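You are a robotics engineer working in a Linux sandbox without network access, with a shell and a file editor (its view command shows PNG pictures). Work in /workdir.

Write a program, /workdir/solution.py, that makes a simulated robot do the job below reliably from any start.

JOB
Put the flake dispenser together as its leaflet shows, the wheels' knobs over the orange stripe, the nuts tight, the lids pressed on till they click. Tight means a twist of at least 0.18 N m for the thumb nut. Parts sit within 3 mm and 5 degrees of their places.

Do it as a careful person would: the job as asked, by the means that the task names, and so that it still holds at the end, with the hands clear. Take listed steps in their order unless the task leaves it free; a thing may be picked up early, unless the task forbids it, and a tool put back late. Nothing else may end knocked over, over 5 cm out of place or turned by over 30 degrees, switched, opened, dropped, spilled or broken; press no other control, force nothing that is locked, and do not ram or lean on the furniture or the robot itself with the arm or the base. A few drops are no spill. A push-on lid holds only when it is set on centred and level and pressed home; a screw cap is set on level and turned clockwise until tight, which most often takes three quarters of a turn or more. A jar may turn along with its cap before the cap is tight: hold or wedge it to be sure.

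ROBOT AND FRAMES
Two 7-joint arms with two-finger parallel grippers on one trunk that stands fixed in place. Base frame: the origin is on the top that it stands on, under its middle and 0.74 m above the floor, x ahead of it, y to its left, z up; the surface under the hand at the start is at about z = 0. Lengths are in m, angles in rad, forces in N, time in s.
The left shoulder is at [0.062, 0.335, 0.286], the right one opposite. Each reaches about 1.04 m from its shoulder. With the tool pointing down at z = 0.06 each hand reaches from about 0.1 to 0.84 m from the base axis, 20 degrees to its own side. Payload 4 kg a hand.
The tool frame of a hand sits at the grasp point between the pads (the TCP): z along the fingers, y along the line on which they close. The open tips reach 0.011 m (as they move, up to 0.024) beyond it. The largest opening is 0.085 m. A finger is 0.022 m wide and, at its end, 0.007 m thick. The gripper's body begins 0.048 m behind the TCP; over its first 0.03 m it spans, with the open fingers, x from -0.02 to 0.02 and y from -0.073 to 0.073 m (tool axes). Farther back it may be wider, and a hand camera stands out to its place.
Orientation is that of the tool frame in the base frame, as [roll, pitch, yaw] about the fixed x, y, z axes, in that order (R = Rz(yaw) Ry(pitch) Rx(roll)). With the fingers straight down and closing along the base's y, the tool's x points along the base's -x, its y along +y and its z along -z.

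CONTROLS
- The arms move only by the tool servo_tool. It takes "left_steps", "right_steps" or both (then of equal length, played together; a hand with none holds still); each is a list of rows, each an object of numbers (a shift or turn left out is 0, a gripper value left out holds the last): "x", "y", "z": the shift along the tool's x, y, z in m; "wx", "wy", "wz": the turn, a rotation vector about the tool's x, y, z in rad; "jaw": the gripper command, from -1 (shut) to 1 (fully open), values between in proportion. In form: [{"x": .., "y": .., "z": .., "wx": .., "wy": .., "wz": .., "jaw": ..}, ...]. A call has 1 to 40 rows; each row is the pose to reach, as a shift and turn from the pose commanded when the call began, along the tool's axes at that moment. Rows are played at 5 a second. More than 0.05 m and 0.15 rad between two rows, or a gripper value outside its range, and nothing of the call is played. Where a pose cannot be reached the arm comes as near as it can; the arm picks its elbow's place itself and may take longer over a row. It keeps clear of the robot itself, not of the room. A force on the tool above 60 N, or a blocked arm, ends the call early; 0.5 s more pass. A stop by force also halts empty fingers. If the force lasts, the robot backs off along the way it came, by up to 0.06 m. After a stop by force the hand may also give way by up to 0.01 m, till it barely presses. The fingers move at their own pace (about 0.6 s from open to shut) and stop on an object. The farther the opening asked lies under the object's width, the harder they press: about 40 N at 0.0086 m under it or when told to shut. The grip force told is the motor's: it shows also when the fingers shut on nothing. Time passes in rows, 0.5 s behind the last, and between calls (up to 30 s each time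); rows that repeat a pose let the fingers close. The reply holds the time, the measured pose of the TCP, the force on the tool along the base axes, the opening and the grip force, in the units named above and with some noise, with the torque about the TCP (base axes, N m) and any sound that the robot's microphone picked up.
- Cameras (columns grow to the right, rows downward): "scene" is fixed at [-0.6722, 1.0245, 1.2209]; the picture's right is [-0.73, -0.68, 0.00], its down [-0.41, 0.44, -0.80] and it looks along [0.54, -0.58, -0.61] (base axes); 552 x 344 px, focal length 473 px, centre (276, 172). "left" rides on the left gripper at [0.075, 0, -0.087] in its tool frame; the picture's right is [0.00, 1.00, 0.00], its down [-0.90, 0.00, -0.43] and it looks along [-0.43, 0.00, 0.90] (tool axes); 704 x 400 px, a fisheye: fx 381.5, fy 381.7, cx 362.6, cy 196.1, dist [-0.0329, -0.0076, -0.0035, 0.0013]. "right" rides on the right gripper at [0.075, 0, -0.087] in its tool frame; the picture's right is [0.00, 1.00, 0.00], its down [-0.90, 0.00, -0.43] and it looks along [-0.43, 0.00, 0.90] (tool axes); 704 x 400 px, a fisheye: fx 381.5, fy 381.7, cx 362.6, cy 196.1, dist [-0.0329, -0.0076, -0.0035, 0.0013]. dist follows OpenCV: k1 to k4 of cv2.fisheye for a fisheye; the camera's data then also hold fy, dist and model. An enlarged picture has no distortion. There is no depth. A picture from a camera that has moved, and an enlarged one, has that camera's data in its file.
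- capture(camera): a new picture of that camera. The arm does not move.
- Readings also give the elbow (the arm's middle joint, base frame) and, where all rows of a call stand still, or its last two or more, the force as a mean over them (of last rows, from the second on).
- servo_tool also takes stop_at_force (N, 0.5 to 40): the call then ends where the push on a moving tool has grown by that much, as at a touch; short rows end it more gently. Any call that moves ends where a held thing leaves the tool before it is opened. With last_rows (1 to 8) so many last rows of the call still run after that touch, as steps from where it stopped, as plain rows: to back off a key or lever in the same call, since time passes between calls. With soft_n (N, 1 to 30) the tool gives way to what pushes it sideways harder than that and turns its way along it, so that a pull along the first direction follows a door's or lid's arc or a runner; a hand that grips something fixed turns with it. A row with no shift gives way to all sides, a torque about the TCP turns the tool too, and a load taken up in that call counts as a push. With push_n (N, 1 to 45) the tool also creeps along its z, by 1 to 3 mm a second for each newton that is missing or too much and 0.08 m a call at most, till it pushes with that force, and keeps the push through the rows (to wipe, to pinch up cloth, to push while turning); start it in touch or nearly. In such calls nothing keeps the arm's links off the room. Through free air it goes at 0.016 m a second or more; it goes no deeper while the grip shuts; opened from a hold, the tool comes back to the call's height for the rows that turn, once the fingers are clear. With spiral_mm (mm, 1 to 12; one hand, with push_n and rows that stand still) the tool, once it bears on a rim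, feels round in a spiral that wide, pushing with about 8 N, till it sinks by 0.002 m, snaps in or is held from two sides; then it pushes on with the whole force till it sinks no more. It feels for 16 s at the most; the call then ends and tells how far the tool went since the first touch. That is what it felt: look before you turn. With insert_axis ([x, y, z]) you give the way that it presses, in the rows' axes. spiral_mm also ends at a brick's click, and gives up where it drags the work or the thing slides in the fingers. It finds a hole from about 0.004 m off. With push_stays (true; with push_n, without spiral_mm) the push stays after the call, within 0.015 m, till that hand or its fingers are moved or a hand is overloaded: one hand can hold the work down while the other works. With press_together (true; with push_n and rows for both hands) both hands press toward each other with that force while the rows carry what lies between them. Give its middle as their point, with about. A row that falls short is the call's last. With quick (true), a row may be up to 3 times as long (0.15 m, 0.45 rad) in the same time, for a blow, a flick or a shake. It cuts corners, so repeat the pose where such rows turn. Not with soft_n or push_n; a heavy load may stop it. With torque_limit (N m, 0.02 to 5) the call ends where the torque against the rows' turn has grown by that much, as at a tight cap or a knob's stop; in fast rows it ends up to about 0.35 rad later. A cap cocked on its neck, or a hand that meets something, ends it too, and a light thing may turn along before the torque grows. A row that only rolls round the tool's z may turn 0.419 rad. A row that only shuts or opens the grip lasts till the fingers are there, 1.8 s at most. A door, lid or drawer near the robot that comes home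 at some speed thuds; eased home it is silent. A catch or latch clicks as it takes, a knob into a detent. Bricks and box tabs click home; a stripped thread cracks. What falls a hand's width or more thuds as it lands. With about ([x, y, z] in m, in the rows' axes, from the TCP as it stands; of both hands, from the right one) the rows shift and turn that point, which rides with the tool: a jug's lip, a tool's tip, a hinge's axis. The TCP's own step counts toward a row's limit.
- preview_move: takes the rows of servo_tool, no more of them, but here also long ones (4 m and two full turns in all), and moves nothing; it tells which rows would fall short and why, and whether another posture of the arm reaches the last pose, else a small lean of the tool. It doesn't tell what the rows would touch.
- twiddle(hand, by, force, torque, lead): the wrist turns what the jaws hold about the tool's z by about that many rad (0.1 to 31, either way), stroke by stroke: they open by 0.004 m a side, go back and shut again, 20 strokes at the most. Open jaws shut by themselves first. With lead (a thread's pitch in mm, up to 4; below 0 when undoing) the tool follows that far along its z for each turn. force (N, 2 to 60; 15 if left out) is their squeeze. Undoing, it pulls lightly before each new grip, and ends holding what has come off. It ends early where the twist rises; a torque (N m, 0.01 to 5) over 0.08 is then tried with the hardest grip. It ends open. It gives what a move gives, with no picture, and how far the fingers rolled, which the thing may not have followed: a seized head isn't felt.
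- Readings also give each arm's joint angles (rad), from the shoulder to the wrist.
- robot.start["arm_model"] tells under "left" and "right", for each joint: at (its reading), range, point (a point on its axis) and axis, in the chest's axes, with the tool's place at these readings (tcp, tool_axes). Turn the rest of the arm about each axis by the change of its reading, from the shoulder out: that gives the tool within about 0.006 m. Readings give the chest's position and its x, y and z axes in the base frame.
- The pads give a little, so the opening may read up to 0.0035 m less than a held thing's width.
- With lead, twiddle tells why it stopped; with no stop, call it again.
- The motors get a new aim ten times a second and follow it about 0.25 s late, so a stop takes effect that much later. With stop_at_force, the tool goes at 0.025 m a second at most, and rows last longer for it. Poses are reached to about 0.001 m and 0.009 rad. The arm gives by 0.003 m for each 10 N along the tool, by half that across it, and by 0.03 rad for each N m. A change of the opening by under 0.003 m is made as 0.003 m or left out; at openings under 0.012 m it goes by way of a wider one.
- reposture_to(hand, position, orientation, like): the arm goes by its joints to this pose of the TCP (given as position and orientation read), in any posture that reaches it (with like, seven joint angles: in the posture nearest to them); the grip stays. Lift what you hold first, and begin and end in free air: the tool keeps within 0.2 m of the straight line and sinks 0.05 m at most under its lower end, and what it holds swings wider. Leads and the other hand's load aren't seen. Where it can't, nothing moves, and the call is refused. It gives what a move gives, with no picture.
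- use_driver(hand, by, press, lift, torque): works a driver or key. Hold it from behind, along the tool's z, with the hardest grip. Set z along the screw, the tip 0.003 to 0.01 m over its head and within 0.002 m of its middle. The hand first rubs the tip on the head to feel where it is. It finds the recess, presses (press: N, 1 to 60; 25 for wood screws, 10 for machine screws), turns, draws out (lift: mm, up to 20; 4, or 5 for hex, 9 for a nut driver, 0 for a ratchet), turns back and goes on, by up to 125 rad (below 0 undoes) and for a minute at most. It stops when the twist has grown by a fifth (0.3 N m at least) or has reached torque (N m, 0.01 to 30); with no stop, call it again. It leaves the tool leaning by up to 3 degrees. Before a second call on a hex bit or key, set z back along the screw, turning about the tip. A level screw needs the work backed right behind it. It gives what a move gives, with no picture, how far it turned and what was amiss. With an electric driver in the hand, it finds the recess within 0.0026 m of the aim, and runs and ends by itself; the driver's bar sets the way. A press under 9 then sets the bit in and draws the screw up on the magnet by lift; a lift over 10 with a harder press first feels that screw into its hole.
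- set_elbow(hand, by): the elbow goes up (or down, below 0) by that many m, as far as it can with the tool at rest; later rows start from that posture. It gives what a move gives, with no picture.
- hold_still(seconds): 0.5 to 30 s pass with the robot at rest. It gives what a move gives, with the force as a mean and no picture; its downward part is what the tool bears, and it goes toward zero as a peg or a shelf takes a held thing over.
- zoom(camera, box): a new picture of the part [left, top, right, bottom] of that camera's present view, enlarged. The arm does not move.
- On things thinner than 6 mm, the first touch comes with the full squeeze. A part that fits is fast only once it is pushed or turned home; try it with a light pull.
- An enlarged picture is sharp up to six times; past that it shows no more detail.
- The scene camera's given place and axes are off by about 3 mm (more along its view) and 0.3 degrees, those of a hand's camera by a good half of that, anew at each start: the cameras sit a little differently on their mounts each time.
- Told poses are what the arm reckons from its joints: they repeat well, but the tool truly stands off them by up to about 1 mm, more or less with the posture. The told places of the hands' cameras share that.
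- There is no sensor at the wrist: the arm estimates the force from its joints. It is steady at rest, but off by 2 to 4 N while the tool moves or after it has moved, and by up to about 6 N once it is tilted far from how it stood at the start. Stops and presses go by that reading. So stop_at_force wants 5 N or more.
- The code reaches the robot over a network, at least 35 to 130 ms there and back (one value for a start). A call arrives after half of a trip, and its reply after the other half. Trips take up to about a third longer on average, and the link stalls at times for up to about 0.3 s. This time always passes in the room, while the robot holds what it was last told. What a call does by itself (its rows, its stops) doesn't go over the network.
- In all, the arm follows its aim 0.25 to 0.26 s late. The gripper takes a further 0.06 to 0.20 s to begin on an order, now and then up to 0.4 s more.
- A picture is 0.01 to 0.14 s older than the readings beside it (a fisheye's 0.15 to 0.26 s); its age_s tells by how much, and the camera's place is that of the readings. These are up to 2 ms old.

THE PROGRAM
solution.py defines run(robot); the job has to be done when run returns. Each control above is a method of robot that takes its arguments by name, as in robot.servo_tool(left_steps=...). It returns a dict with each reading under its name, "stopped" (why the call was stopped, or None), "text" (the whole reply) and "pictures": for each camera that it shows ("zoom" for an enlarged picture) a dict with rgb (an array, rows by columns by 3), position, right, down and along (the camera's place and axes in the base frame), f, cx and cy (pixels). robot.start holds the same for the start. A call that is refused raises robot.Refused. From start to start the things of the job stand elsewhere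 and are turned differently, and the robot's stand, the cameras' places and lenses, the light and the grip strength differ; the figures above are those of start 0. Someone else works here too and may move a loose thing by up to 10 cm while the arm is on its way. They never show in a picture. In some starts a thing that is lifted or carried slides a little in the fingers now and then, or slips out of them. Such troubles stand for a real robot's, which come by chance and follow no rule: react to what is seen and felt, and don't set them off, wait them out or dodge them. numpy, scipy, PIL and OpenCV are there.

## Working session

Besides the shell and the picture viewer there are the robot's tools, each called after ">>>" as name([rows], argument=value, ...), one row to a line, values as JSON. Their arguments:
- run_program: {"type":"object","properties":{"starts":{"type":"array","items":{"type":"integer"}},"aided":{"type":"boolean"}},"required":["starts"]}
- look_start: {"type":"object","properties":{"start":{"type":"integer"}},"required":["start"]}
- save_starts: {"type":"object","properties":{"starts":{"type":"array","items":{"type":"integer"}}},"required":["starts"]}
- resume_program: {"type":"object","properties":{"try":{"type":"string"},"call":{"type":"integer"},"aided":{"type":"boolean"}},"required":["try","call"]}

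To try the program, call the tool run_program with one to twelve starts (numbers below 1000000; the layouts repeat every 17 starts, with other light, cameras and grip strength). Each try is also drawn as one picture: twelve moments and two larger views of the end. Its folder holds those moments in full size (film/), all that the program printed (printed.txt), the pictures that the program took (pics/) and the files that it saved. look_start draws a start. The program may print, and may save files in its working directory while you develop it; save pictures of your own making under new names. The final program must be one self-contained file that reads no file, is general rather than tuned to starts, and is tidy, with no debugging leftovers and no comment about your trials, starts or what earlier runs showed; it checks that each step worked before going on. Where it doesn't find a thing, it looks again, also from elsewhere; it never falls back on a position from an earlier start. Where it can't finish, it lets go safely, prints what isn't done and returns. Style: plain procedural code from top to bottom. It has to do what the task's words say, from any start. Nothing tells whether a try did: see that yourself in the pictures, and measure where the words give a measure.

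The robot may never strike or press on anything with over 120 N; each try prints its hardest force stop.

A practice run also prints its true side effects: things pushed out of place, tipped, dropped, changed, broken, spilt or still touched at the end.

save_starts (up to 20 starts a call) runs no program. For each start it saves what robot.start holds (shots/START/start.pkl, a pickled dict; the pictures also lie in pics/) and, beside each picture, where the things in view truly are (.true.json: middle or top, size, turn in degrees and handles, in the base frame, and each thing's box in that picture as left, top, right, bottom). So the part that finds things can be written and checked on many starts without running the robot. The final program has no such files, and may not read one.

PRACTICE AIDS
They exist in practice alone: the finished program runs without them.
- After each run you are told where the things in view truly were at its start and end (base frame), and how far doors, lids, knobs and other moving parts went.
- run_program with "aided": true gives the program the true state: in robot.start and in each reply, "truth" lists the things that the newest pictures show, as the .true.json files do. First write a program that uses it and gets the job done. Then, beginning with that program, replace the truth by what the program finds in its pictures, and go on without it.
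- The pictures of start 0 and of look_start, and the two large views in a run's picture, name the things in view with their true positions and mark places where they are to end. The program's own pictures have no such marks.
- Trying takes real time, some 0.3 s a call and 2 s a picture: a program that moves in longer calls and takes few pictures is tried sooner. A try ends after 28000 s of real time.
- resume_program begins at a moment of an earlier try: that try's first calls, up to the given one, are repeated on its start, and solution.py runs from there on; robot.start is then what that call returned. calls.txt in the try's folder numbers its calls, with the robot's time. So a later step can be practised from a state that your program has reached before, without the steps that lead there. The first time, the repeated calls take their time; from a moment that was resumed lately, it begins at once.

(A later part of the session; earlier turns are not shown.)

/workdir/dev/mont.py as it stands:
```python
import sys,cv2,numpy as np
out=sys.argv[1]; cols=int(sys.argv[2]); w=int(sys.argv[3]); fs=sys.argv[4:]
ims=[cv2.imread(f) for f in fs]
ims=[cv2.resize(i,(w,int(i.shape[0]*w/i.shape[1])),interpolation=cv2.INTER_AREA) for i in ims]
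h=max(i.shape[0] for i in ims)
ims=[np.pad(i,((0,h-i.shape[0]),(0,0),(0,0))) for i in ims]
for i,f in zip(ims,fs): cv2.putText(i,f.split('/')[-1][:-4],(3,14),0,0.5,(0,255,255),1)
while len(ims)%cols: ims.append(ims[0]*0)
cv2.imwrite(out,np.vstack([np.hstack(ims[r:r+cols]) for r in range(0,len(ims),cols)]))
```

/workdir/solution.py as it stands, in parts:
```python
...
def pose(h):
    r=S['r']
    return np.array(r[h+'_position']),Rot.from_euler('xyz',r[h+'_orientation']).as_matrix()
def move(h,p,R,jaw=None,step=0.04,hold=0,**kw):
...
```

View /workdir/v/a.png

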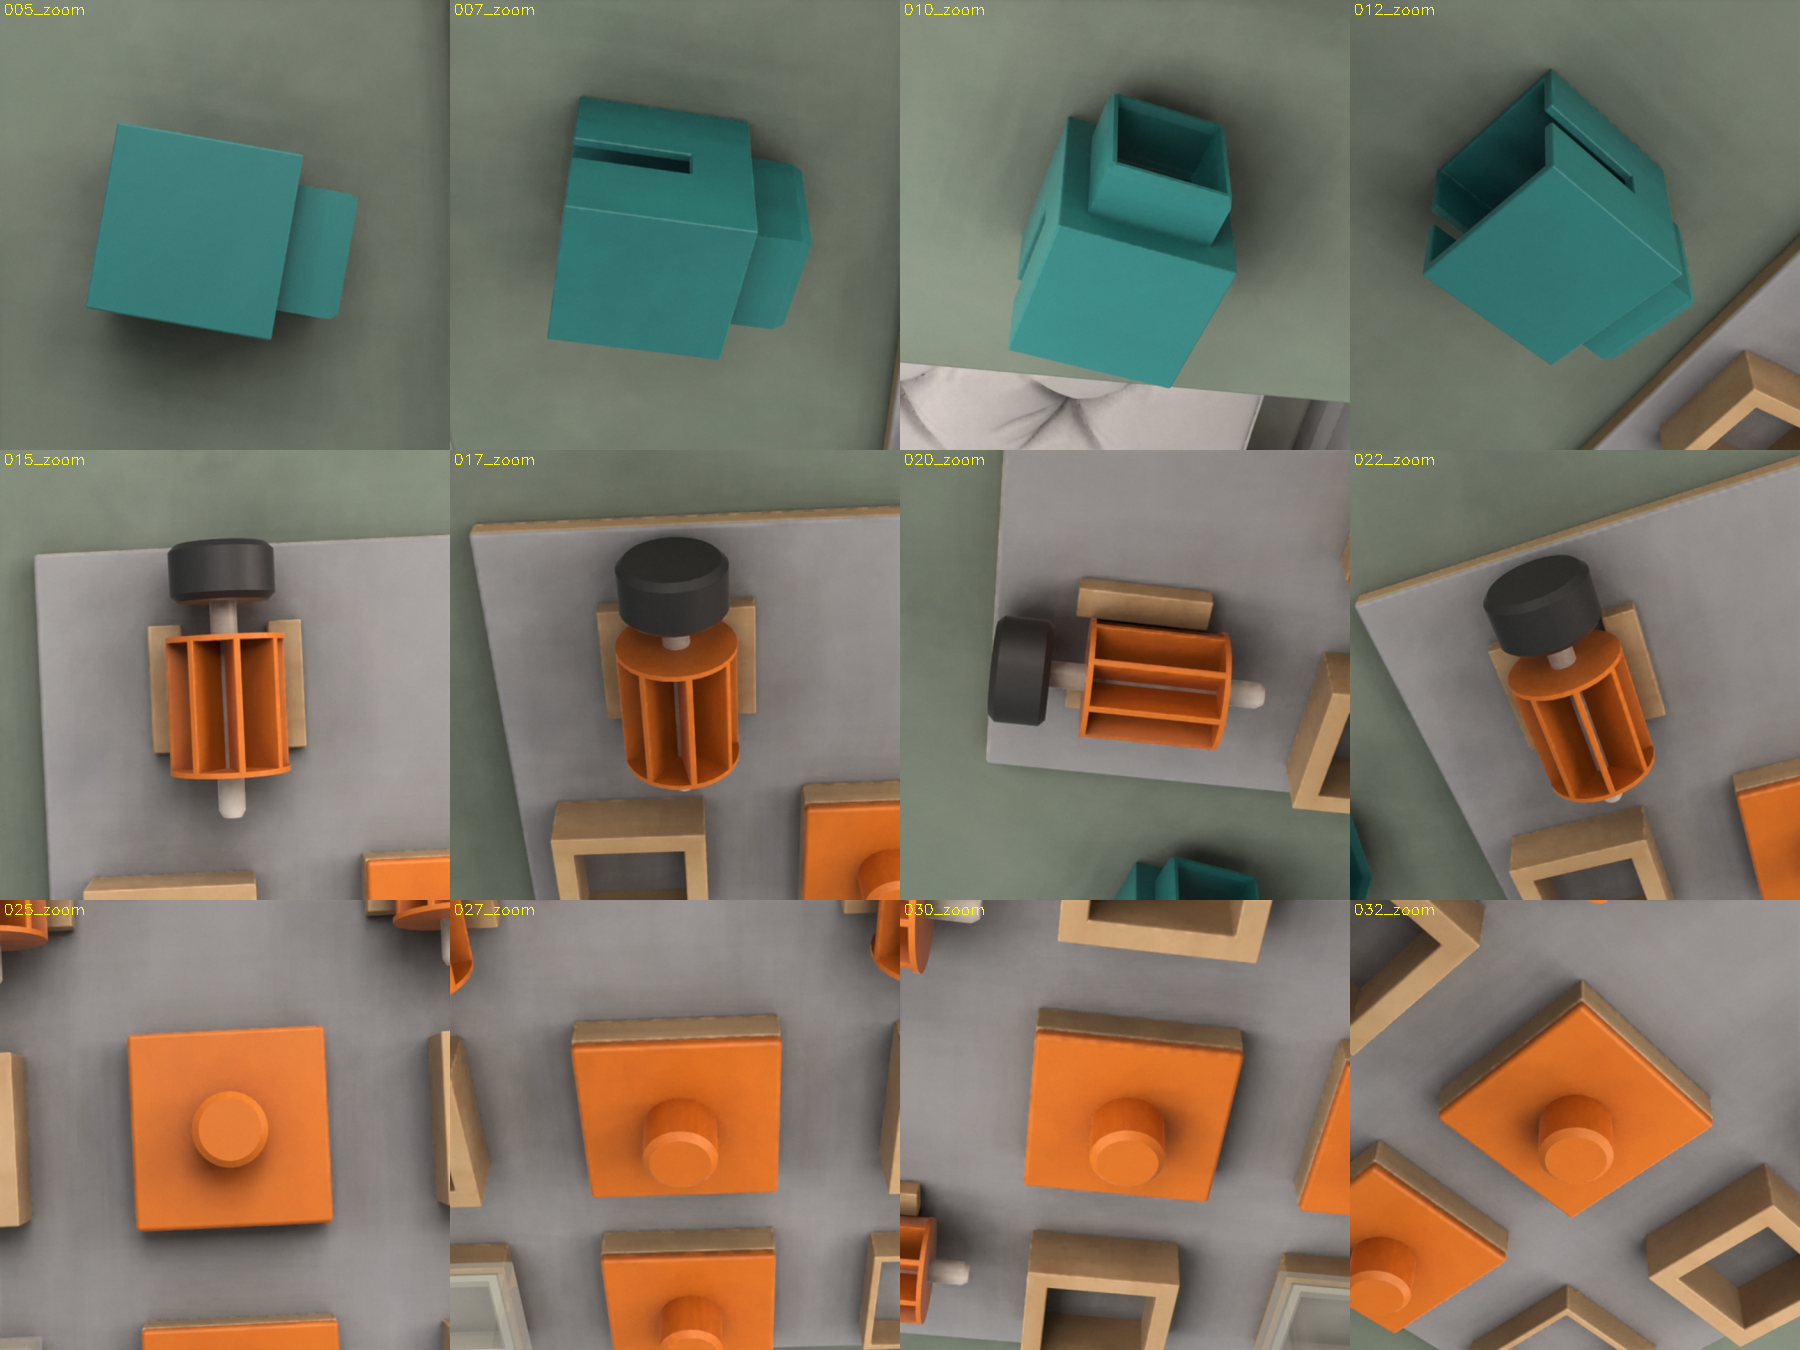

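View /workdir/v/b.png

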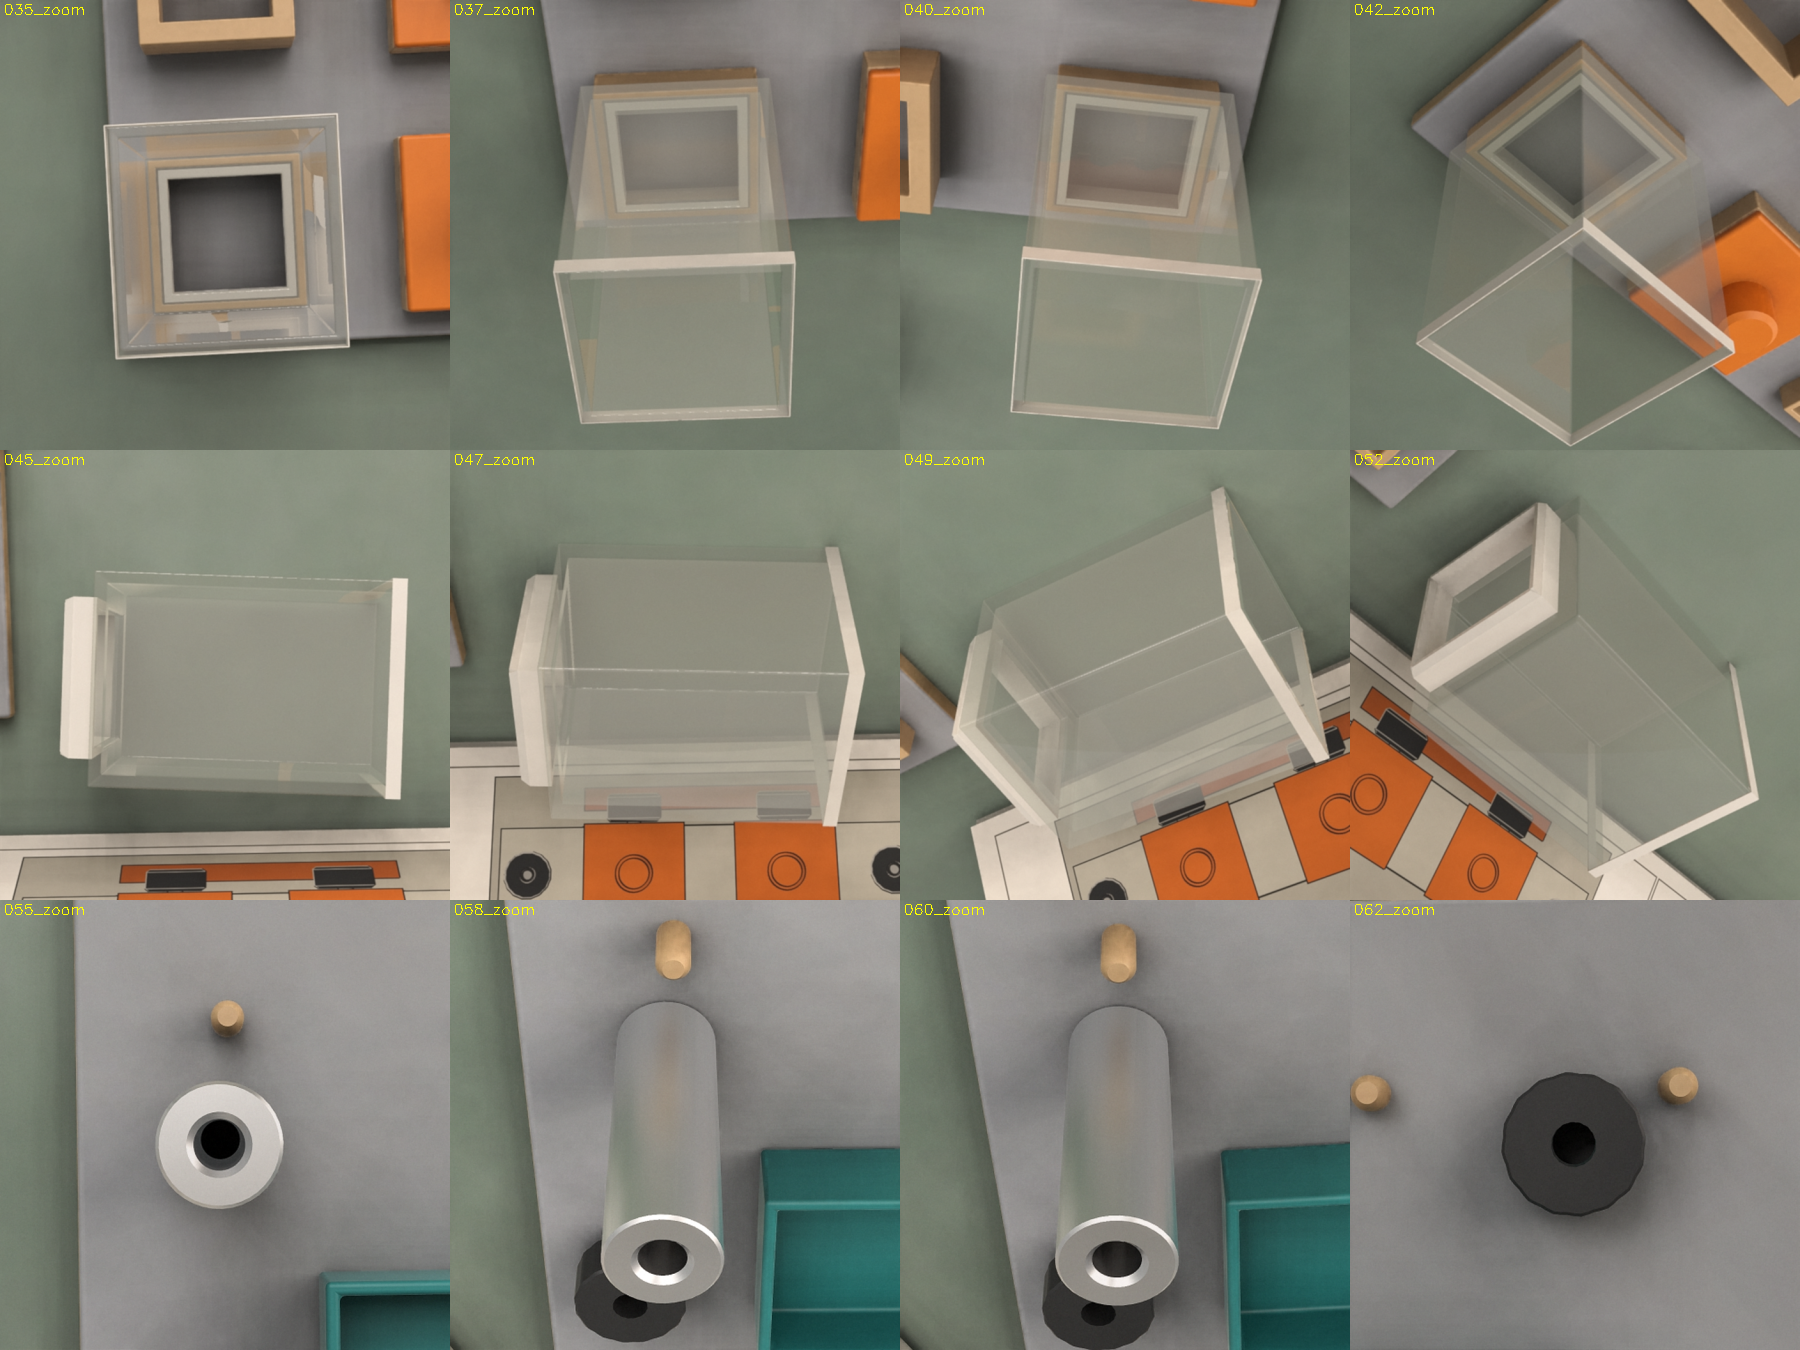

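View /workdir/v/c.png

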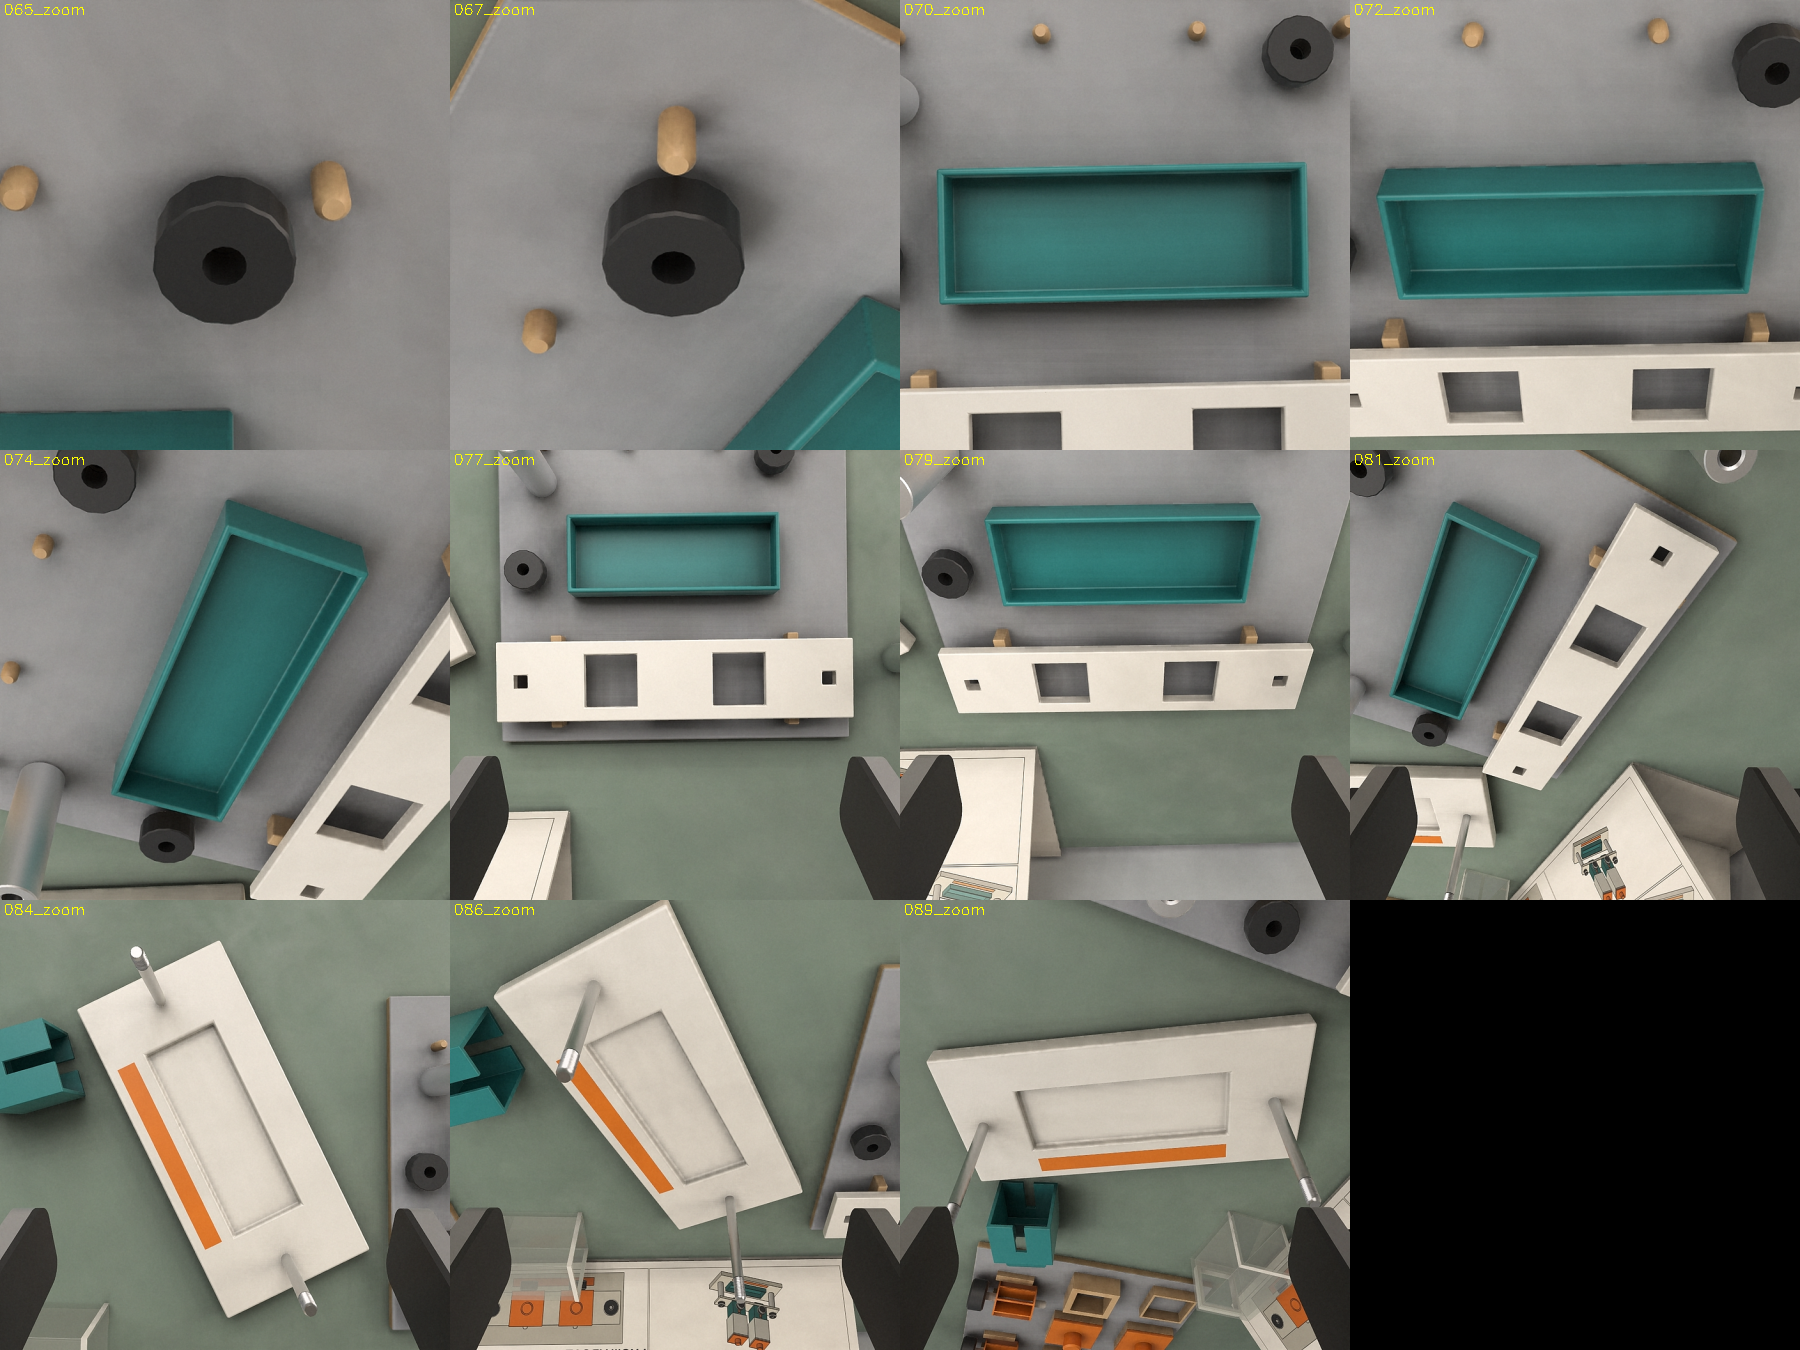

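```bash
cd /workdir; mkdir -p src
cat > src/10_geom.py <<'E'
"""Assembles the flake dispenser with two arms, guided by the hand cameras.

Every thing on the table is modelled as boxes and cylinders. The models are found in
pictures by their edges and colours, and the same models serve to plan grasps that touch
nothing else. Poses are 4 x 4 matrices in the base frame, in metres.
"""
from functools import lru_cache
from itertools import product
from types import SimpleNamespace as Record

import cv2
import numpy as np
from scipy import ndimage
from scipy.spatial.transform import Rotation

MM = 0.001
DEG = np.pi / 180
X, Y, Z = np.eye(3)


# ---------------------------------------------------------------- poses

def shift(x=0.0, y=0.0, z=0.0):
    pose = np.eye(4)
    pose[:3, 3] = x, y, z
    return pose


def turn(vector):
    pose = np.eye(4)
    pose[:3, :3] = cv2.Rodrigues(np.asarray(vector, float))[0]
    return pose


def inverse(pose):
    return np.linalg.inv(pose)


def carry(pose, points):
    return points @ pose[:3, :3].T + pose[:3, 3]


def unit(vectors):
    return vectors / (np.linalg.norm(vectors, axis=-1, keepdims=True) + 1e-12)


def nudged(pose, step):
    """The pose after a shift and a turn (six numbers) along its own axes."""
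    return pose @ shift(*step[:3]) @ turn(step[3:])


def step_between(start, end):
    """The shift and turn, along the axes of start, that lead to end."""
    change = inverse(start) @ end
    return np.r_[change[:3, 3], Rotation.from_matrix(change[:3, :3]).as_rotvec()]


def gap(start, end):
    """Distance and angle between two poses."""
    step = step_between(start, end)
    return np.linalg.norm(step[:3]), np.linalg.norm(step[3:])


def raised(pose, height):
    return shift(z=height) @ pose


# ---------------------------------------------------------------- solid models

HOLE, CLEAR, METAL, GREY, WOOD, WHITE, BLACK, TEAL, ORANGE = range(9)


def block(colour, length, width, bottom, top, x=0, y=0):
    """A box given in mm, as a row: middle, half sizes, roundness, colour."""
    sizes = [x, y, (bottom + top) / 2, length / 2, width / 2, (top - bottom) / 2]
    return [size * MM for size in sizes] + [0, colour]


def drum(colour, diameter, bottom, top, x=0, y=0):
    """A cylinder along z, as a row like that of a block."""
    return block(colour, diameter, diameter, bottom, top, x, y)[:6] + [1, colour]


def distances(solids, points):
    """Signed distance of every point (rows) from every solid (columns)."""
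    offset = points[:, None] - solids[:, :3]
    out = np.abs(offset) - solids[:, 3:6]
    drums = solids[:, 6] > 0
    out[:, drums, 0] = np.hypot(offset[:, drums, 0], offset[:, drums, 1]) - solids[drums, 3]
    out[:, drums, 1] = -1
    return np.sqrt((np.maximum(out, 0) ** 2).sum(2)) + np.minimum(out.max(2), 0)


def clearance(solids, points):
    """Signed distance of every point from the body that the solids and holes make."""
    apart = distances(solids, points)
    holes = solids[:, 7] == HOLE
    return np.maximum(apart[:, ~holes].min(1), -apart[:, holes].min(1, initial=1))


def first_hit(solids, eye, rays):
    """Where each ray first meets opaque material, in ray lengths; inf where it does not."""
    solids = solids[solids[:, 7] != CLEAR]
    holes, drums = solids[:, 7] == HOLE, solids[:, 6] > 0
    half = solids[:, 3:6] + 1e-6 * holes[:, None]
    start = eye - solids[:, :3]
    slope = 1 / (rays[:, None] + 1e-12)
    enter = -start * slope - half * np.abs(slope)
    leave = -start * slope + half * np.abs(slope)
    flat = (rays[:, :2] ** 2).sum(1, keepdims=True) + 1e-15
    middle = -(rays[:, :2] @ start[drums, :2].T) / flat
    square = middle ** 2 - ((start[drums, :2] ** 2).sum(1) - half[drums, 0] ** 2) / flat
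    chord = np.where(square > 0, np.sqrt(np.abs(square)), -1)
    enter[:, drums, :2] = (middle - chord)[..., None]
    leave[:, drums, :2] = (middle + chord)[..., None]
    enter, leave = enter.max(2), leave.min(2)
    probes = np.where(holes, leave, enter) + 1e-7
    within = (probes[..., None] > enter[:, None]) & (probes[..., None] < leave[:, None])
    filled = within[..., ~holes].any(2) & ~within[..., holes].any(2) & (probes > 0)
    return np.where(filled, probes, np.inf).min(1)


def spread(half, spacing):
    """Evenly spaced places between -1 and 1 on a line of the given half length."""
    count = max(1, round(2 * half / spacing))
    return (np.arange(count) + 0.5) * 2 / count - 1


def sharp_edges(solids, spacing):
    """Points on the edges of a body, with their directions and the solid of each."""
    points, directions, owners = [], [], []
    for owner, solid in enumerate(solids):
        found = []
        if solid[6]:
            for angle, end in product(np.pi * spread(np.pi * solid[3], 0.7 * spacing), (-1, 1)):
                found.append(([np.cos(angle), np.sin(angle), end], [-np.sin(angle), np.cos(angle), 0]))
        else:
            for axis, a, b in product(range(3), (-1, 1), (-1, 1)):
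                if solid[3 + axis] > 1.7 * MM:
                    found += [(np.roll([place, a, b], axis), np.roll(X, axis))
                              for place in spread(solid[3 + axis], spacing)]
        points += [solid[:3] + solid[3:6] * place for place, _ in found]
        directions += [direction for _, direction in found]
        owners += [owner] * len(found)
    points, directions, owners = np.array(points), np.array(directions, float), np.array(owners)
    first = np.where(np.abs(directions[:, 2:]) > 0.5, X, Z)
    second = np.cross(directions, first)
    filled = sum(clearance(solids, points + 0.05 * MM * (a * first + b * second)) < 0
                 for a, b in product((-1, 1), (-1, 1)))
    real = filled % 2 == 1
    return points[real], directions[real], owners[real]


def surface_points(solids, spacing):
    """Points all over the outside of a body, for collision tests."""
    clouds = []
    for solid in solids[solids[:, 7] != HOLE]:
        lines = [np.linspace(-1, 1, int(np.ceil(2 * half / spacing)) + 1) for half in solid[3:6]]
        grid = np.stack(np.meshgrid(*lines), -1).reshape(-1, 3)
        grid = grid[np.abs(grid).max(1) == 1]
        if solid[6]:
            grid[:, :2] = unit(grid[:, :2]) * np.abs(grid[:, :2]).max(1, keepdims=True)
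        clouds.append(solid[:3] + grid * solid[3:6])
    points = np.vstack(clouds)
    return points[np.abs(clearance(solids, points)) < 0.6 * MM]


def model(solids, bevel=0.5, spacing=3):
    solids = np.array(solids, float)
    points, directions, owners = sharp_edges(solids, spacing * MM)
    skin = surface_points(solids, max(4, spacing) * MM)
    middle = (skin.min(0) + skin.max(0)) / 2
    return Record(solids=solids, points=points, directions=directions, owners=owners, skin=skin,
                  bevel=bevel * MM, spacing=spacing * MM, middle=middle,
                  radius=np.linalg.norm(skin - middle, axis=1).max())


E
cat > src/30_vision.py <<'E'
# ---------------------------------------------------------------- fitting models to pictures

# How each colour differs from its surroundings, in brightness and in redness.
CONTRAST = np.zeros((9, 2))
CONTRAST[[WOOD, WHITE, BLACK, TEAL, ORANGE]] = [0.3, 1], [1, 0], [-1, 0], [0, -1], [0, 1]
TAPS = np.linspace(-1, 1, 27)


def tones(rgb):
    """Log brightness and redness (below zero for teal) of every pixel."""
    rgb = rgb.astype(np.float32)
    total = rgb.sum(2) + 30
    return np.dstack([np.log(total), (2 * rgb[..., 0] - rgb[..., 1] - rgb[..., 2]) / total])


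def make_view(picture, correction, screens):
    """A pinhole picture with its camera's pose; screens are (model, pose) pairs in the way."""
    told = np.eye(4)
    told[:3] = np.column_stack([picture[key] for key in ("right", "down", "along", "position")])
    layers = [cv2.GaussianBlur(tones(picture["rgb"]), (0, 0), 0.7)]
    for _ in range(3):
        layers.append(cv2.pyrDown(layers[-1]))
    return Record(told=told, camera=told @ correction, focal=picture["f"], layers=layers, screens=screens,
                  centre=np.array([picture["cx"], picture["cy"]]) - 0.5,
                  size=np.array(picture["rgb"].shape[1::-1]))


def project(view, points):
    local = (points - view.camera[:3, 3]) @ view.camera[:3, :3]
    return local[..., :2] / np.maximum(local[..., 2:], 1e-3) * view.focal + view.centre


def in_sight(view, points, screens=()):
    """Which points lie in the picture with nothing in front of them."""
    pixels = project(view, points)
    seen = ((pixels > 4) & (pixels < view.size - 5)).all(1)
    for shape, pose in [*view.screens, *screens]:
        back = inverse(pose)
        eye = carry(back, view.camera[:3, 3])
        seen[seen] = first_hit(shape.solids, eye, carry(back, points[seen]) - eye) > 0.995
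    return seen


def outline(shape, eye):
    """The edges seen from eye, all in the model's frame.

    Gives the points, their directions, their normals across the line of sight and their
    colours. On the silhouette the normals point outward; other edges have the colour HOLE.
    """
    points, directions, owners = [shape.points], [shape.directions], [shape.owners]
    for owner, solid in enumerate(shape.solids):
        toward = eye[:2] - solid[:2]
        if solid[6] and solid[7] != HOLE and np.hypot(*toward) > 1.5 * solid[3]:
            for side in (-1, 1):
                angle = np.arctan2(toward[1], toward[0]) + side * np.arccos(solid[3] / np.hypot(*toward))
                line = np.outer(spread(solid[5], shape.spacing), Z) + [np.cos(angle), np.sin(angle), 0]
                points.append(solid[:3] + line * solid[3:6])
                directions.append(np.tile(Z, (len(line), 1)))
                owners.append(np.full(len(line), owner))
    points, directions, owners = np.vstack(points), np.vstack(directions), np.concatenate(owners)
    rays = points - eye
    normals = np.cross(directions, unit(rays))
    seen = first_hit(shape.solids, eye, rays) > 1 - 0.3 * MM / np.linalg.norm(rays, axis=1)
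    seen &= np.linalg.norm(normals, axis=1) > 0.3
    points, directions, owners, rays = points[seen], directions[seen], owners[seen], rays[seen]
    normals = unit(normals[seen])
    free = [np.isinf(first_hit(shape.solids, eye, rays + side * 0.1 * MM * normals)) for side in (1, -1)]
    normals[free[1]] *= -1
    rim = free[0] != free[1]
    first = np.where(np.abs(directions[:, 2:]) > 0.5, X, Z)
    slant = np.abs((normals * first).sum(1))
    rounding = shape.bevel * (slant + np.sqrt(np.abs(1 - slant ** 2)) - 1) * rim
    colours = shape.solids[owners, 7].astype(int)
    colours = np.where(rim | (colours == CLEAR), colours, HOLE)
    return Record(points=points - rounding[:, None] * normals, directions=directions, normals=normals,
                  colours=colours, owners=owners)


def find_edges(shape, pose, view, reach, screens=()):
    """Looks for edges in the picture within reach of each edge of the model.

    Gives, for each edge point, the offsets along its normal and the strengths (0 to 1) of the
    picture's edges there; None if hardly any of the model is in sight.
    """
    eye = carry(inverse(pose), view.camera[:3, 3])
    edges = outline(shape, eye)
    seen = in_sight(view, carry(pose, edges.points), screens)
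    if seen.sum() < 12:
        return None
    points, normals, colours = edges.points[seen], edges.normals[seen], edges.colours[seen]
    pixel = np.median(np.linalg.norm(points - eye, axis=1)) / view.focal
    reach = max(reach, 4 * pixel)
    pitch = reach * (TAPS[1] - TAPS[0])
    level = int(np.clip(np.round(np.log2(1.3 * pitch / pixel)), 0, 3))
    across = points[:, None] + reach * TAPS[:, None] * normals[:, None]
    profile = 0
    for along in (-0.3, -0.1, 0.1, 0.3):
        places = across + along * min(shape.spacing, 4 * MM) * edges.directions[seen][:, None]
        pixels = (project(view, carry(pose, places)) / 2 ** level).astype(np.float32)
        profile = profile + cv2.remap(view.layers[level], pixels, None, cv2.INTER_CUBIC,
                                      borderMode=cv2.BORDER_REPLICATE) / 4
    drop = (profile[:, :-2] - profile[:, 2:]) * 1.5 * pixel * 2 ** level / pitch
    size = np.linalg.norm(drop, axis=2)
    expected = CONTRAST[colours]
    telling = expected.any(1)
    size[telling] = np.maximum((drop * expected[:, None]).sum(2), 0.2 * size)[telling]
    before, peak, after = size[:, :-2], size[:, 1:-1], size[:, 2:]
    fine = np.clip(0.5 * (after - before) / np.maximum(2 * peak - before - after, 1e-9), -0.5, 0.5)
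    faint = np.where(telling, 0.12, np.where(colours == CLEAR, 0.04, 0.08))[:, None]
    strength = ((peak > before) & (peak >= after)) * peak ** 2 / (peak ** 2 + faint ** 2)
    return Record(points=points, normals=normals, colours=colours, owners=edges.owners[seen], pixel=pixel,
                  offsets=reach * TAPS[2:-2] + fine * pitch, strength=strength,
                  pull=strength * np.sqrt(peak / (peak.max(1, keepdims=True) + 1e-9)),
                  weight=np.where(colours == HOLE, 0.4, np.where(colours == CLEAR, 0.25, 1.0)))


def solve_edges(finds, slopes, widths, drift, freedom):
    """The step of the unknowns that lays most model edges on picture edges.

    slopes tell how the edge points move with the unknowns; widths are the shrinking
    tolerances; drift is how far the unknowns already are from their guess, and freedom how far
    they are expected to be at most.
    """
    offsets, pull = np.vstack([f.offsets for f in finds]), np.vstack([f.pull for f in finds])
    weight = np.concatenate([f.weight for f in finds])
    grain = np.concatenate([np.full(len(f.points), 0.6 * f.pixel) for f in finds])
    slopes = np.vstack(slopes)
    stiffness = 1 / np.asarray(freedom) ** 2
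    step = np.zeros(len(stiffness))
    for width in widths:
        width = np.hypot(width, grain)
        miss = offsets - (slopes @ step)[:, None]
        belief = pull * np.exp(-0.5 * (miss / width[:, None]) ** 2)
        belief *= (0.2 * weight / width ** 2 / (belief.sum(1) + 0.2))[:, None]
        system = slopes.T @ (slopes * belief.sum(1)[:, None]) + np.diag(stiffness)
        step += np.linalg.solve(system, slopes.T @ (belief * miss).sum(1) - stiffness * (drift + step))
    return step


def edge_slopes(find, frame):
    """How edge points move along their normals as the model shifts and turns in some frame.

    frame is the model's pose in that frame.
    """
    normals = find.normals @ frame[:3, :3].T
    return np.hstack([normals, np.cross(carry(frame, find.points), normals)])


def freedom(shifts, turns):
    """Six tolerances from mm and degrees; each may be one number or three."""
    return np.r_[np.ones(3) * shifts * MM, np.ones(3) * turns * DEG]


def agreement(finds):
    """The share of the models' edges that the pictures show where they should be."""
    total = hits = 0
    for find in finds:
        width = np.hypot(0.5 * MM, 0.9 * find.pixel)
        hits += find.weight @ (find.strength * np.exp(-0.5 * (find.offsets / width) ** 2)).max(1)
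        total += find.weight.sum()
    return hits / (total + 3)


def fit(pieces, guess, views, loose, reach=6 * MM, screens=()):
    """Refines the pose of a rigid group of (model, pose in the group) pieces.

    Gives the pose and how well the pictures agree with it.
    """
    pose = guess
    while True:
        placed = [(shape, pose @ place) for shape, place in pieces]
        finds, slopes = [], []
        for view, (index, (shape, place)) in product(views, enumerate(pieces)):
            others = [*screens, *placed[:index], *placed[index + 1:]]
            find = find_edges(shape, pose @ place, view, max(reach, 1.5 * MM), others)
            if find:
                finds.append(find)
                slopes.append(edge_slopes(find, place))
        if not finds or reach < 0.7 * MM:
            return pose, agreement(finds)
        widths = reach * np.geomspace(0.5, 0.2, 8)
        pose = nudged(pose, solve_edges(finds, slopes, widths, step_between(guess, pose), loose))
        reach /= 2


E
cat > dev/tools.py <<'E'
import json,glob,pickle,sys,time
def load_view(f,corr=None):
    p=json.load(open(f[:-4]+'.json')); p['rgb']=cv2.imread(f)[:,:,::-1]
    v=make_view(p,np.eye(4) if corr is None else corr,[]); v.rgb=p['rgb']; v.name=f
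    return v
def draw(view,items,crop=None,size=None,screens=()):
    im=np.ascontiguousarray(view.rgb[:,:,::-1]); sc=1; o=np.zeros(2)
    if crop is not None:
        c=project(view,np.array(crop[0])); r=crop[1]*view.focal/np.linalg.norm(view.camera[:3,3]-crop[0])
        sc=size/(2*r); o=c-r
        im=cv2.warpAffine(im,np.array([[sc,0,-o[0]*sc],[0,sc,-o[1]*sc]]),(size,size),flags=cv2.INTER_CUBIC)
    for it in items:
        shape,pose=it[:2]
        e=outline(shape,carry(inverse(pose),view.camera[:3,3])); P=carry(pose,e.points); s=in_sight(view,P,[x for x in screens if x[1] is not pose])
        for p,c in zip((project(view,P[s])-o)*sc,e.colours[s]):
            cv2.circle(im,tuple(int(round(x*16)) for x in p),16,(255,0,255) if c>1 else (0,255,255),-1,cv2.LINE_AA,4)
        if len(it)>2:
            p=(project(view,carry(pose,shape.middle))-o)*sc
            if np.abs(p).max()<5000: cv2.putText(im,it[2],(int(p[0])-20,int(p[1])),0,0.45,(0,0,255),1,cv2.LINE_AA)
    return im
def montage(ims,cols,out,w=None):
    if w: ims=[cv2.resize(i,(w,w*i.shape[0]//i.shape[1]),interpolation=cv2.INTER_AREA) for i in ims]
    ims=list(ims)
    while len(ims)%cols: ims.append(ims[0]*0)
    cv2.imwrite(out,np.vstack([np.hstack(ims[r:r+cols]) for r in range(0,len(ims),cols)]))
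def fit_dims(fn,par,groups,bevel=0.5,spacing=2,iters=4,camfree=(0.5,0.05),verbose=True):
    """groups: list of [pose, views]; each view has own small offset; returns the fitted parameters"""
    names=list(par); par=dict(par)
    obs=[]
    m=model(fn(**par),bevel,spacing)
    for gi,(pose,views) in enumerate(groups):
        pose,sc=fit([(m,np.eye(4))],pose,views,freedom(10,5))
        for v in views:
            p,sc=fit([(m,np.eye(4))],pose,[v],freedom(2,0.4),reach=4*MM); obs.append([v,p,pose])
    for it in range(iters):
        m=model(fn(**par),bevel,spacing); reach=[3,2,1.5,1,1,1,1][it]*MM
        dS=[(np.array(fn(**{**par,n:par[n]+1}))-m.solids)[:,:6] for n in names]
        finds=[];slopes=[];N=len(names)+6*len(obs)
        for i,(v,p,p0) in enumerate(obs):
            f=find_edges(m,p,v,max(reach,1.5*MM))
            if f is None: continue
            J=np.zeros((len(f.points),N)); s=m.solids[f.owners]; u=(f.points-s[:,:3])/s[:,3:6]
            for k,d in enumerate(dS): J[:,k]=((d[f.owners,:3]+d[f.owners,3:6]*u)*f.normals).sum(1)
            J[:,len(names)+6*i:len(names)+6*i+6]=edge_slopes(f,np.eye(4)); finds.append(f); slopes.append(J)
        drift=np.concatenate([np.zeros(len(names))]+[step_between(o[2],o[1]) for o in obs])
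        st=solve_edges(finds,slopes,reach*np.geomspace(0.5,0.2,8),drift,np.r_[np.ones(len(names))*2,np.tile(freedom(2,0.4),len(obs))])
        for k,n in enumerate(names): par[n]+=st[k]
        for i,o in enumerate(obs): o[1]=nudged(o[1],st[len(names)+6*i:][:6])
    if verbose: print({k:round(float(v),2) for k,v in par.items()},[round(agreement([f]),2).item() for f in finds])
    return par,model(fn(**par),bevel,spacing),obs
E
cat > dev/dims1.py <<'E'
for f in ['src/10_geom.py','src/30_vision.py','dev/tools.py']: exec(open(f).read())
np.set_printoptions(precision=2,suppress=True,linewidth=150)
V=lambda *n:[load_view(f'runs/005_start6/pics/{i:03d}_zoom.png') for i in n]
ims=[]
def chute(sp=36,spin=31,inn=46,sh=-17,slot=9,sb=2,floor=-14):
    return [block(TEAL,52,52,sh,35),block(TEAL,sp,sp,-35,sh),block(HOLE,inn,inn,floor,35),block(HOLE,spin,spin,-35,floor)]+[block(HOLE,slot,26-inn/2,sb,35,y=s*(13+inn/4)) for s in (-1,1)]
def wheel(kd=30,k1=-25,b0=-14,b1=28,ax=8,bd=35):
    return [drum(BLACK,kd,-41,k1),drum(WHITE,ax,k1,41),drum(ORANGE,bd,b0,b1)]
def lid(kd=20,p1=-2,p0=-6):
    return [block(ORANGE,60,60,p0,p1),drum(ORANGE,kd,p1,14)]
def hopper(sp=45,spin=39,sh=-39,r0=43,w=58):
    return [block(WHITE,59,59,r0,47),block(HOLE,58,58,r0,47),block(CLEAR,w,w,sh,r0),block(WHITE,sp,sp,-47,sh),block(HOLE,spin,spin,-47,sh)]
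def pillar(b=9,c=11.4): return [drum(METAL,22,-35,35),drum(HOLE,b,-35,34),drum(HOLE,c,34,35)]
def nut(b=8.3,d=27.7): return [drum(BLACK,d,-8,8),drum(HOLE,b,-8,8)]
def catcher(w=2.5,f=-8): return [block(TEAL,150,55,-10,10),block(HOLE,150-2*w,55-2*w,f,10)]
def plate(a=37,ax=45,b=9.5,bx=108): return [block(WHITE,250,56,-4,4)]+[block(HOLE,a,a,-4,4,x=s*ax) for s in (-1,1)]+[block(HOLE,b,b,-4,4,x=s*bx) for s in (-1,1)]
def base(t=14,rl=152,rw=57,ry=0,rz=9,rx=108,rody=0,d=8,sl=150,sw=12,sy=-44,top=114):
    return [block(WHITE,260,120,0,t),block(HOLE,rl,rw,rz,t,y=ry),block(ORANGE,sl,sw,t,t+0.2,y=sy)]+[drum(METAL,d,t,top,x=s*rx,y=rody) for s in (-1,1)]
import inspect
def go(fn,groups,show,**kw):
    par={k:v.default for k,v in inspect.signature(fn).parameters.items()}
    print(fn.__name__,end=' '); par,m,obs=fit_dims(fn,par,groups,**kw)
    for i in show: ims.append(draw(obs[i][0],[(m,obs[i][1])]))
    print('   ',*[o[1][:3,3]*1000 for o in obs])
yaw=lambda a:turn(Z*a*DEG)
go(chute,[[shift(.353,-.499,.019)@yaw(-10)@turn(X*90*DEG)@yaw(90),V(5,7,10,12)]],[1,3])
go(wheel,[[shift(.307,-.364,.019)@yaw(3)@turn(Y*90*DEG),V(15,17,20,22)]],[2])
go(lid,[[shift(.391,-.29,.018)@yaw(3),V(25,27,30,32)]],[3],bevel=1)
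go(hopper,[[shift(.485,-.375,.051)@yaw(3),V(35,37,40,42)],[shift(.501,-.083,.023)@yaw(-1)@turn(-X*90*DEG),V(45,47,49,52)]],[3,6],bevel=0.2)
go(pillar,[[shift(.296,.217,.036),V(55,58)]],[1])
go(nut,[[shift(.276,.387,.009),V(62,65,67)]],[])
go(catcher,[[shift(.352,.315,.011)@yaw(-89),V(70,72,74)]],[])
go(plate,[[shift(.442,.316,.019)@yaw(-89),V(77,79,81,72)]],[2])
go(base,[[shift(.334,.055,-.007)@yaw(26),V(84,86,89)]],[1],bevel=1.5)
montage(ims,3,'v/a.png',560)
E
time python3 dev/dims1.py
```

```text
chute {'sp': 36.03, 'spin': 31.89, 'inn': 46.36, 'sh': -17.02, 'slot': 9.19, 'sb': 0.85, 'floor': -12.71} [0.8, 0.84, 0.73, 0.81]
    [ 355.54 -499.69   17.23] [ 356.87 -499.15   17.96] [ 354.64 -502.47   17.29] [ 356.51 -498.19   17.19]
wheel {'kd': 31.0, 'k1': -26.46, 'b0': -14.57, 'b1': 26.29, 'ax': 8.19, 'bd': 35.27} [0.76, 0.78, 0.69, 0.76]
    [ 310.18 -364.23   21.42] [ 309.23 -363.67   21.3 ] [ 308.37 -363.56   22.01] [ 309.27 -364.27   22.02]
lid {'kd': 21.83, 'p1': -1.39, 'p0': -4.31} [0.87, 0.82, 0.82, 0.83]
    [ 392.58 -289.51   15.2 ] [ 393.15 -289.07   16.35] [ 391.57 -292.27   16.03] [ 392.31 -289.31   17.22]
hopper {'sp': 44.64, 'spin': 38.54, 'sh': -38.05, 'r0': 42.71, 'w': 58.3} [0.88, 0.74, 0.76, 0.77, 0.6, 0.61, 0.66, 0.6]
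    [ 487.63 -375.38   53.54] [ 485.89 -374.78   53.08] [ 485.65 -375.92   53.43] [ 486.22 -375.22   53.24] [502.92 -82.3   21.69] [503.55 -82.41  23.34] [503.73 -83.8   22.34] [502.52 -81.05  23.77]
pillar {'b': 8.18, 'c': 8.62} [0.82, 0.74]
    [298.95 215.92  37.91] [296.39 214.75  40.27]
nut {'b': 8.52, 'd': 28.06} [0.88, 0.68, 0.68]
    [279.99 387.05  12.34] [279.88 386.51  11.57] [277.1  385.02  10.95]
catcher {'w': 2.65, 'f': -7.03} [0.89, 0.84, 0.82]
    [355.83 314.48  16.98] [351.79 313.29  17.36] [352.18 315.78  15.84]
plate {'a': 37.21, 'ax': 45.18, 'b': 9.38, 'bx': 108.17} [0.97, 0.93, 0.96, 0.89]
    [445.42 316.03  25.42] [440.94 315.47  26.54] [441.63 317.78  24.69] [442.79 315.23  25.36]
base {'t': 15.36, 'rl': 151.83, 'rw': 57.28, 'ry': 0.51, 'rz': 10.64, 'rx': 108.1, 'rody': -0.12, 'd': 8.08, 'sl': 150.25, 'sw': 14.07, 'sy': -45.19, 'top': 111.66} [0.93, 0.94, 0.92]
    [337.55  54.79   2.2 ] [331.47  53.49   2.43] [333.66  56.44   2.69]
real	0m6.075s
user	0m7.342s
sys	0m0.204s
```

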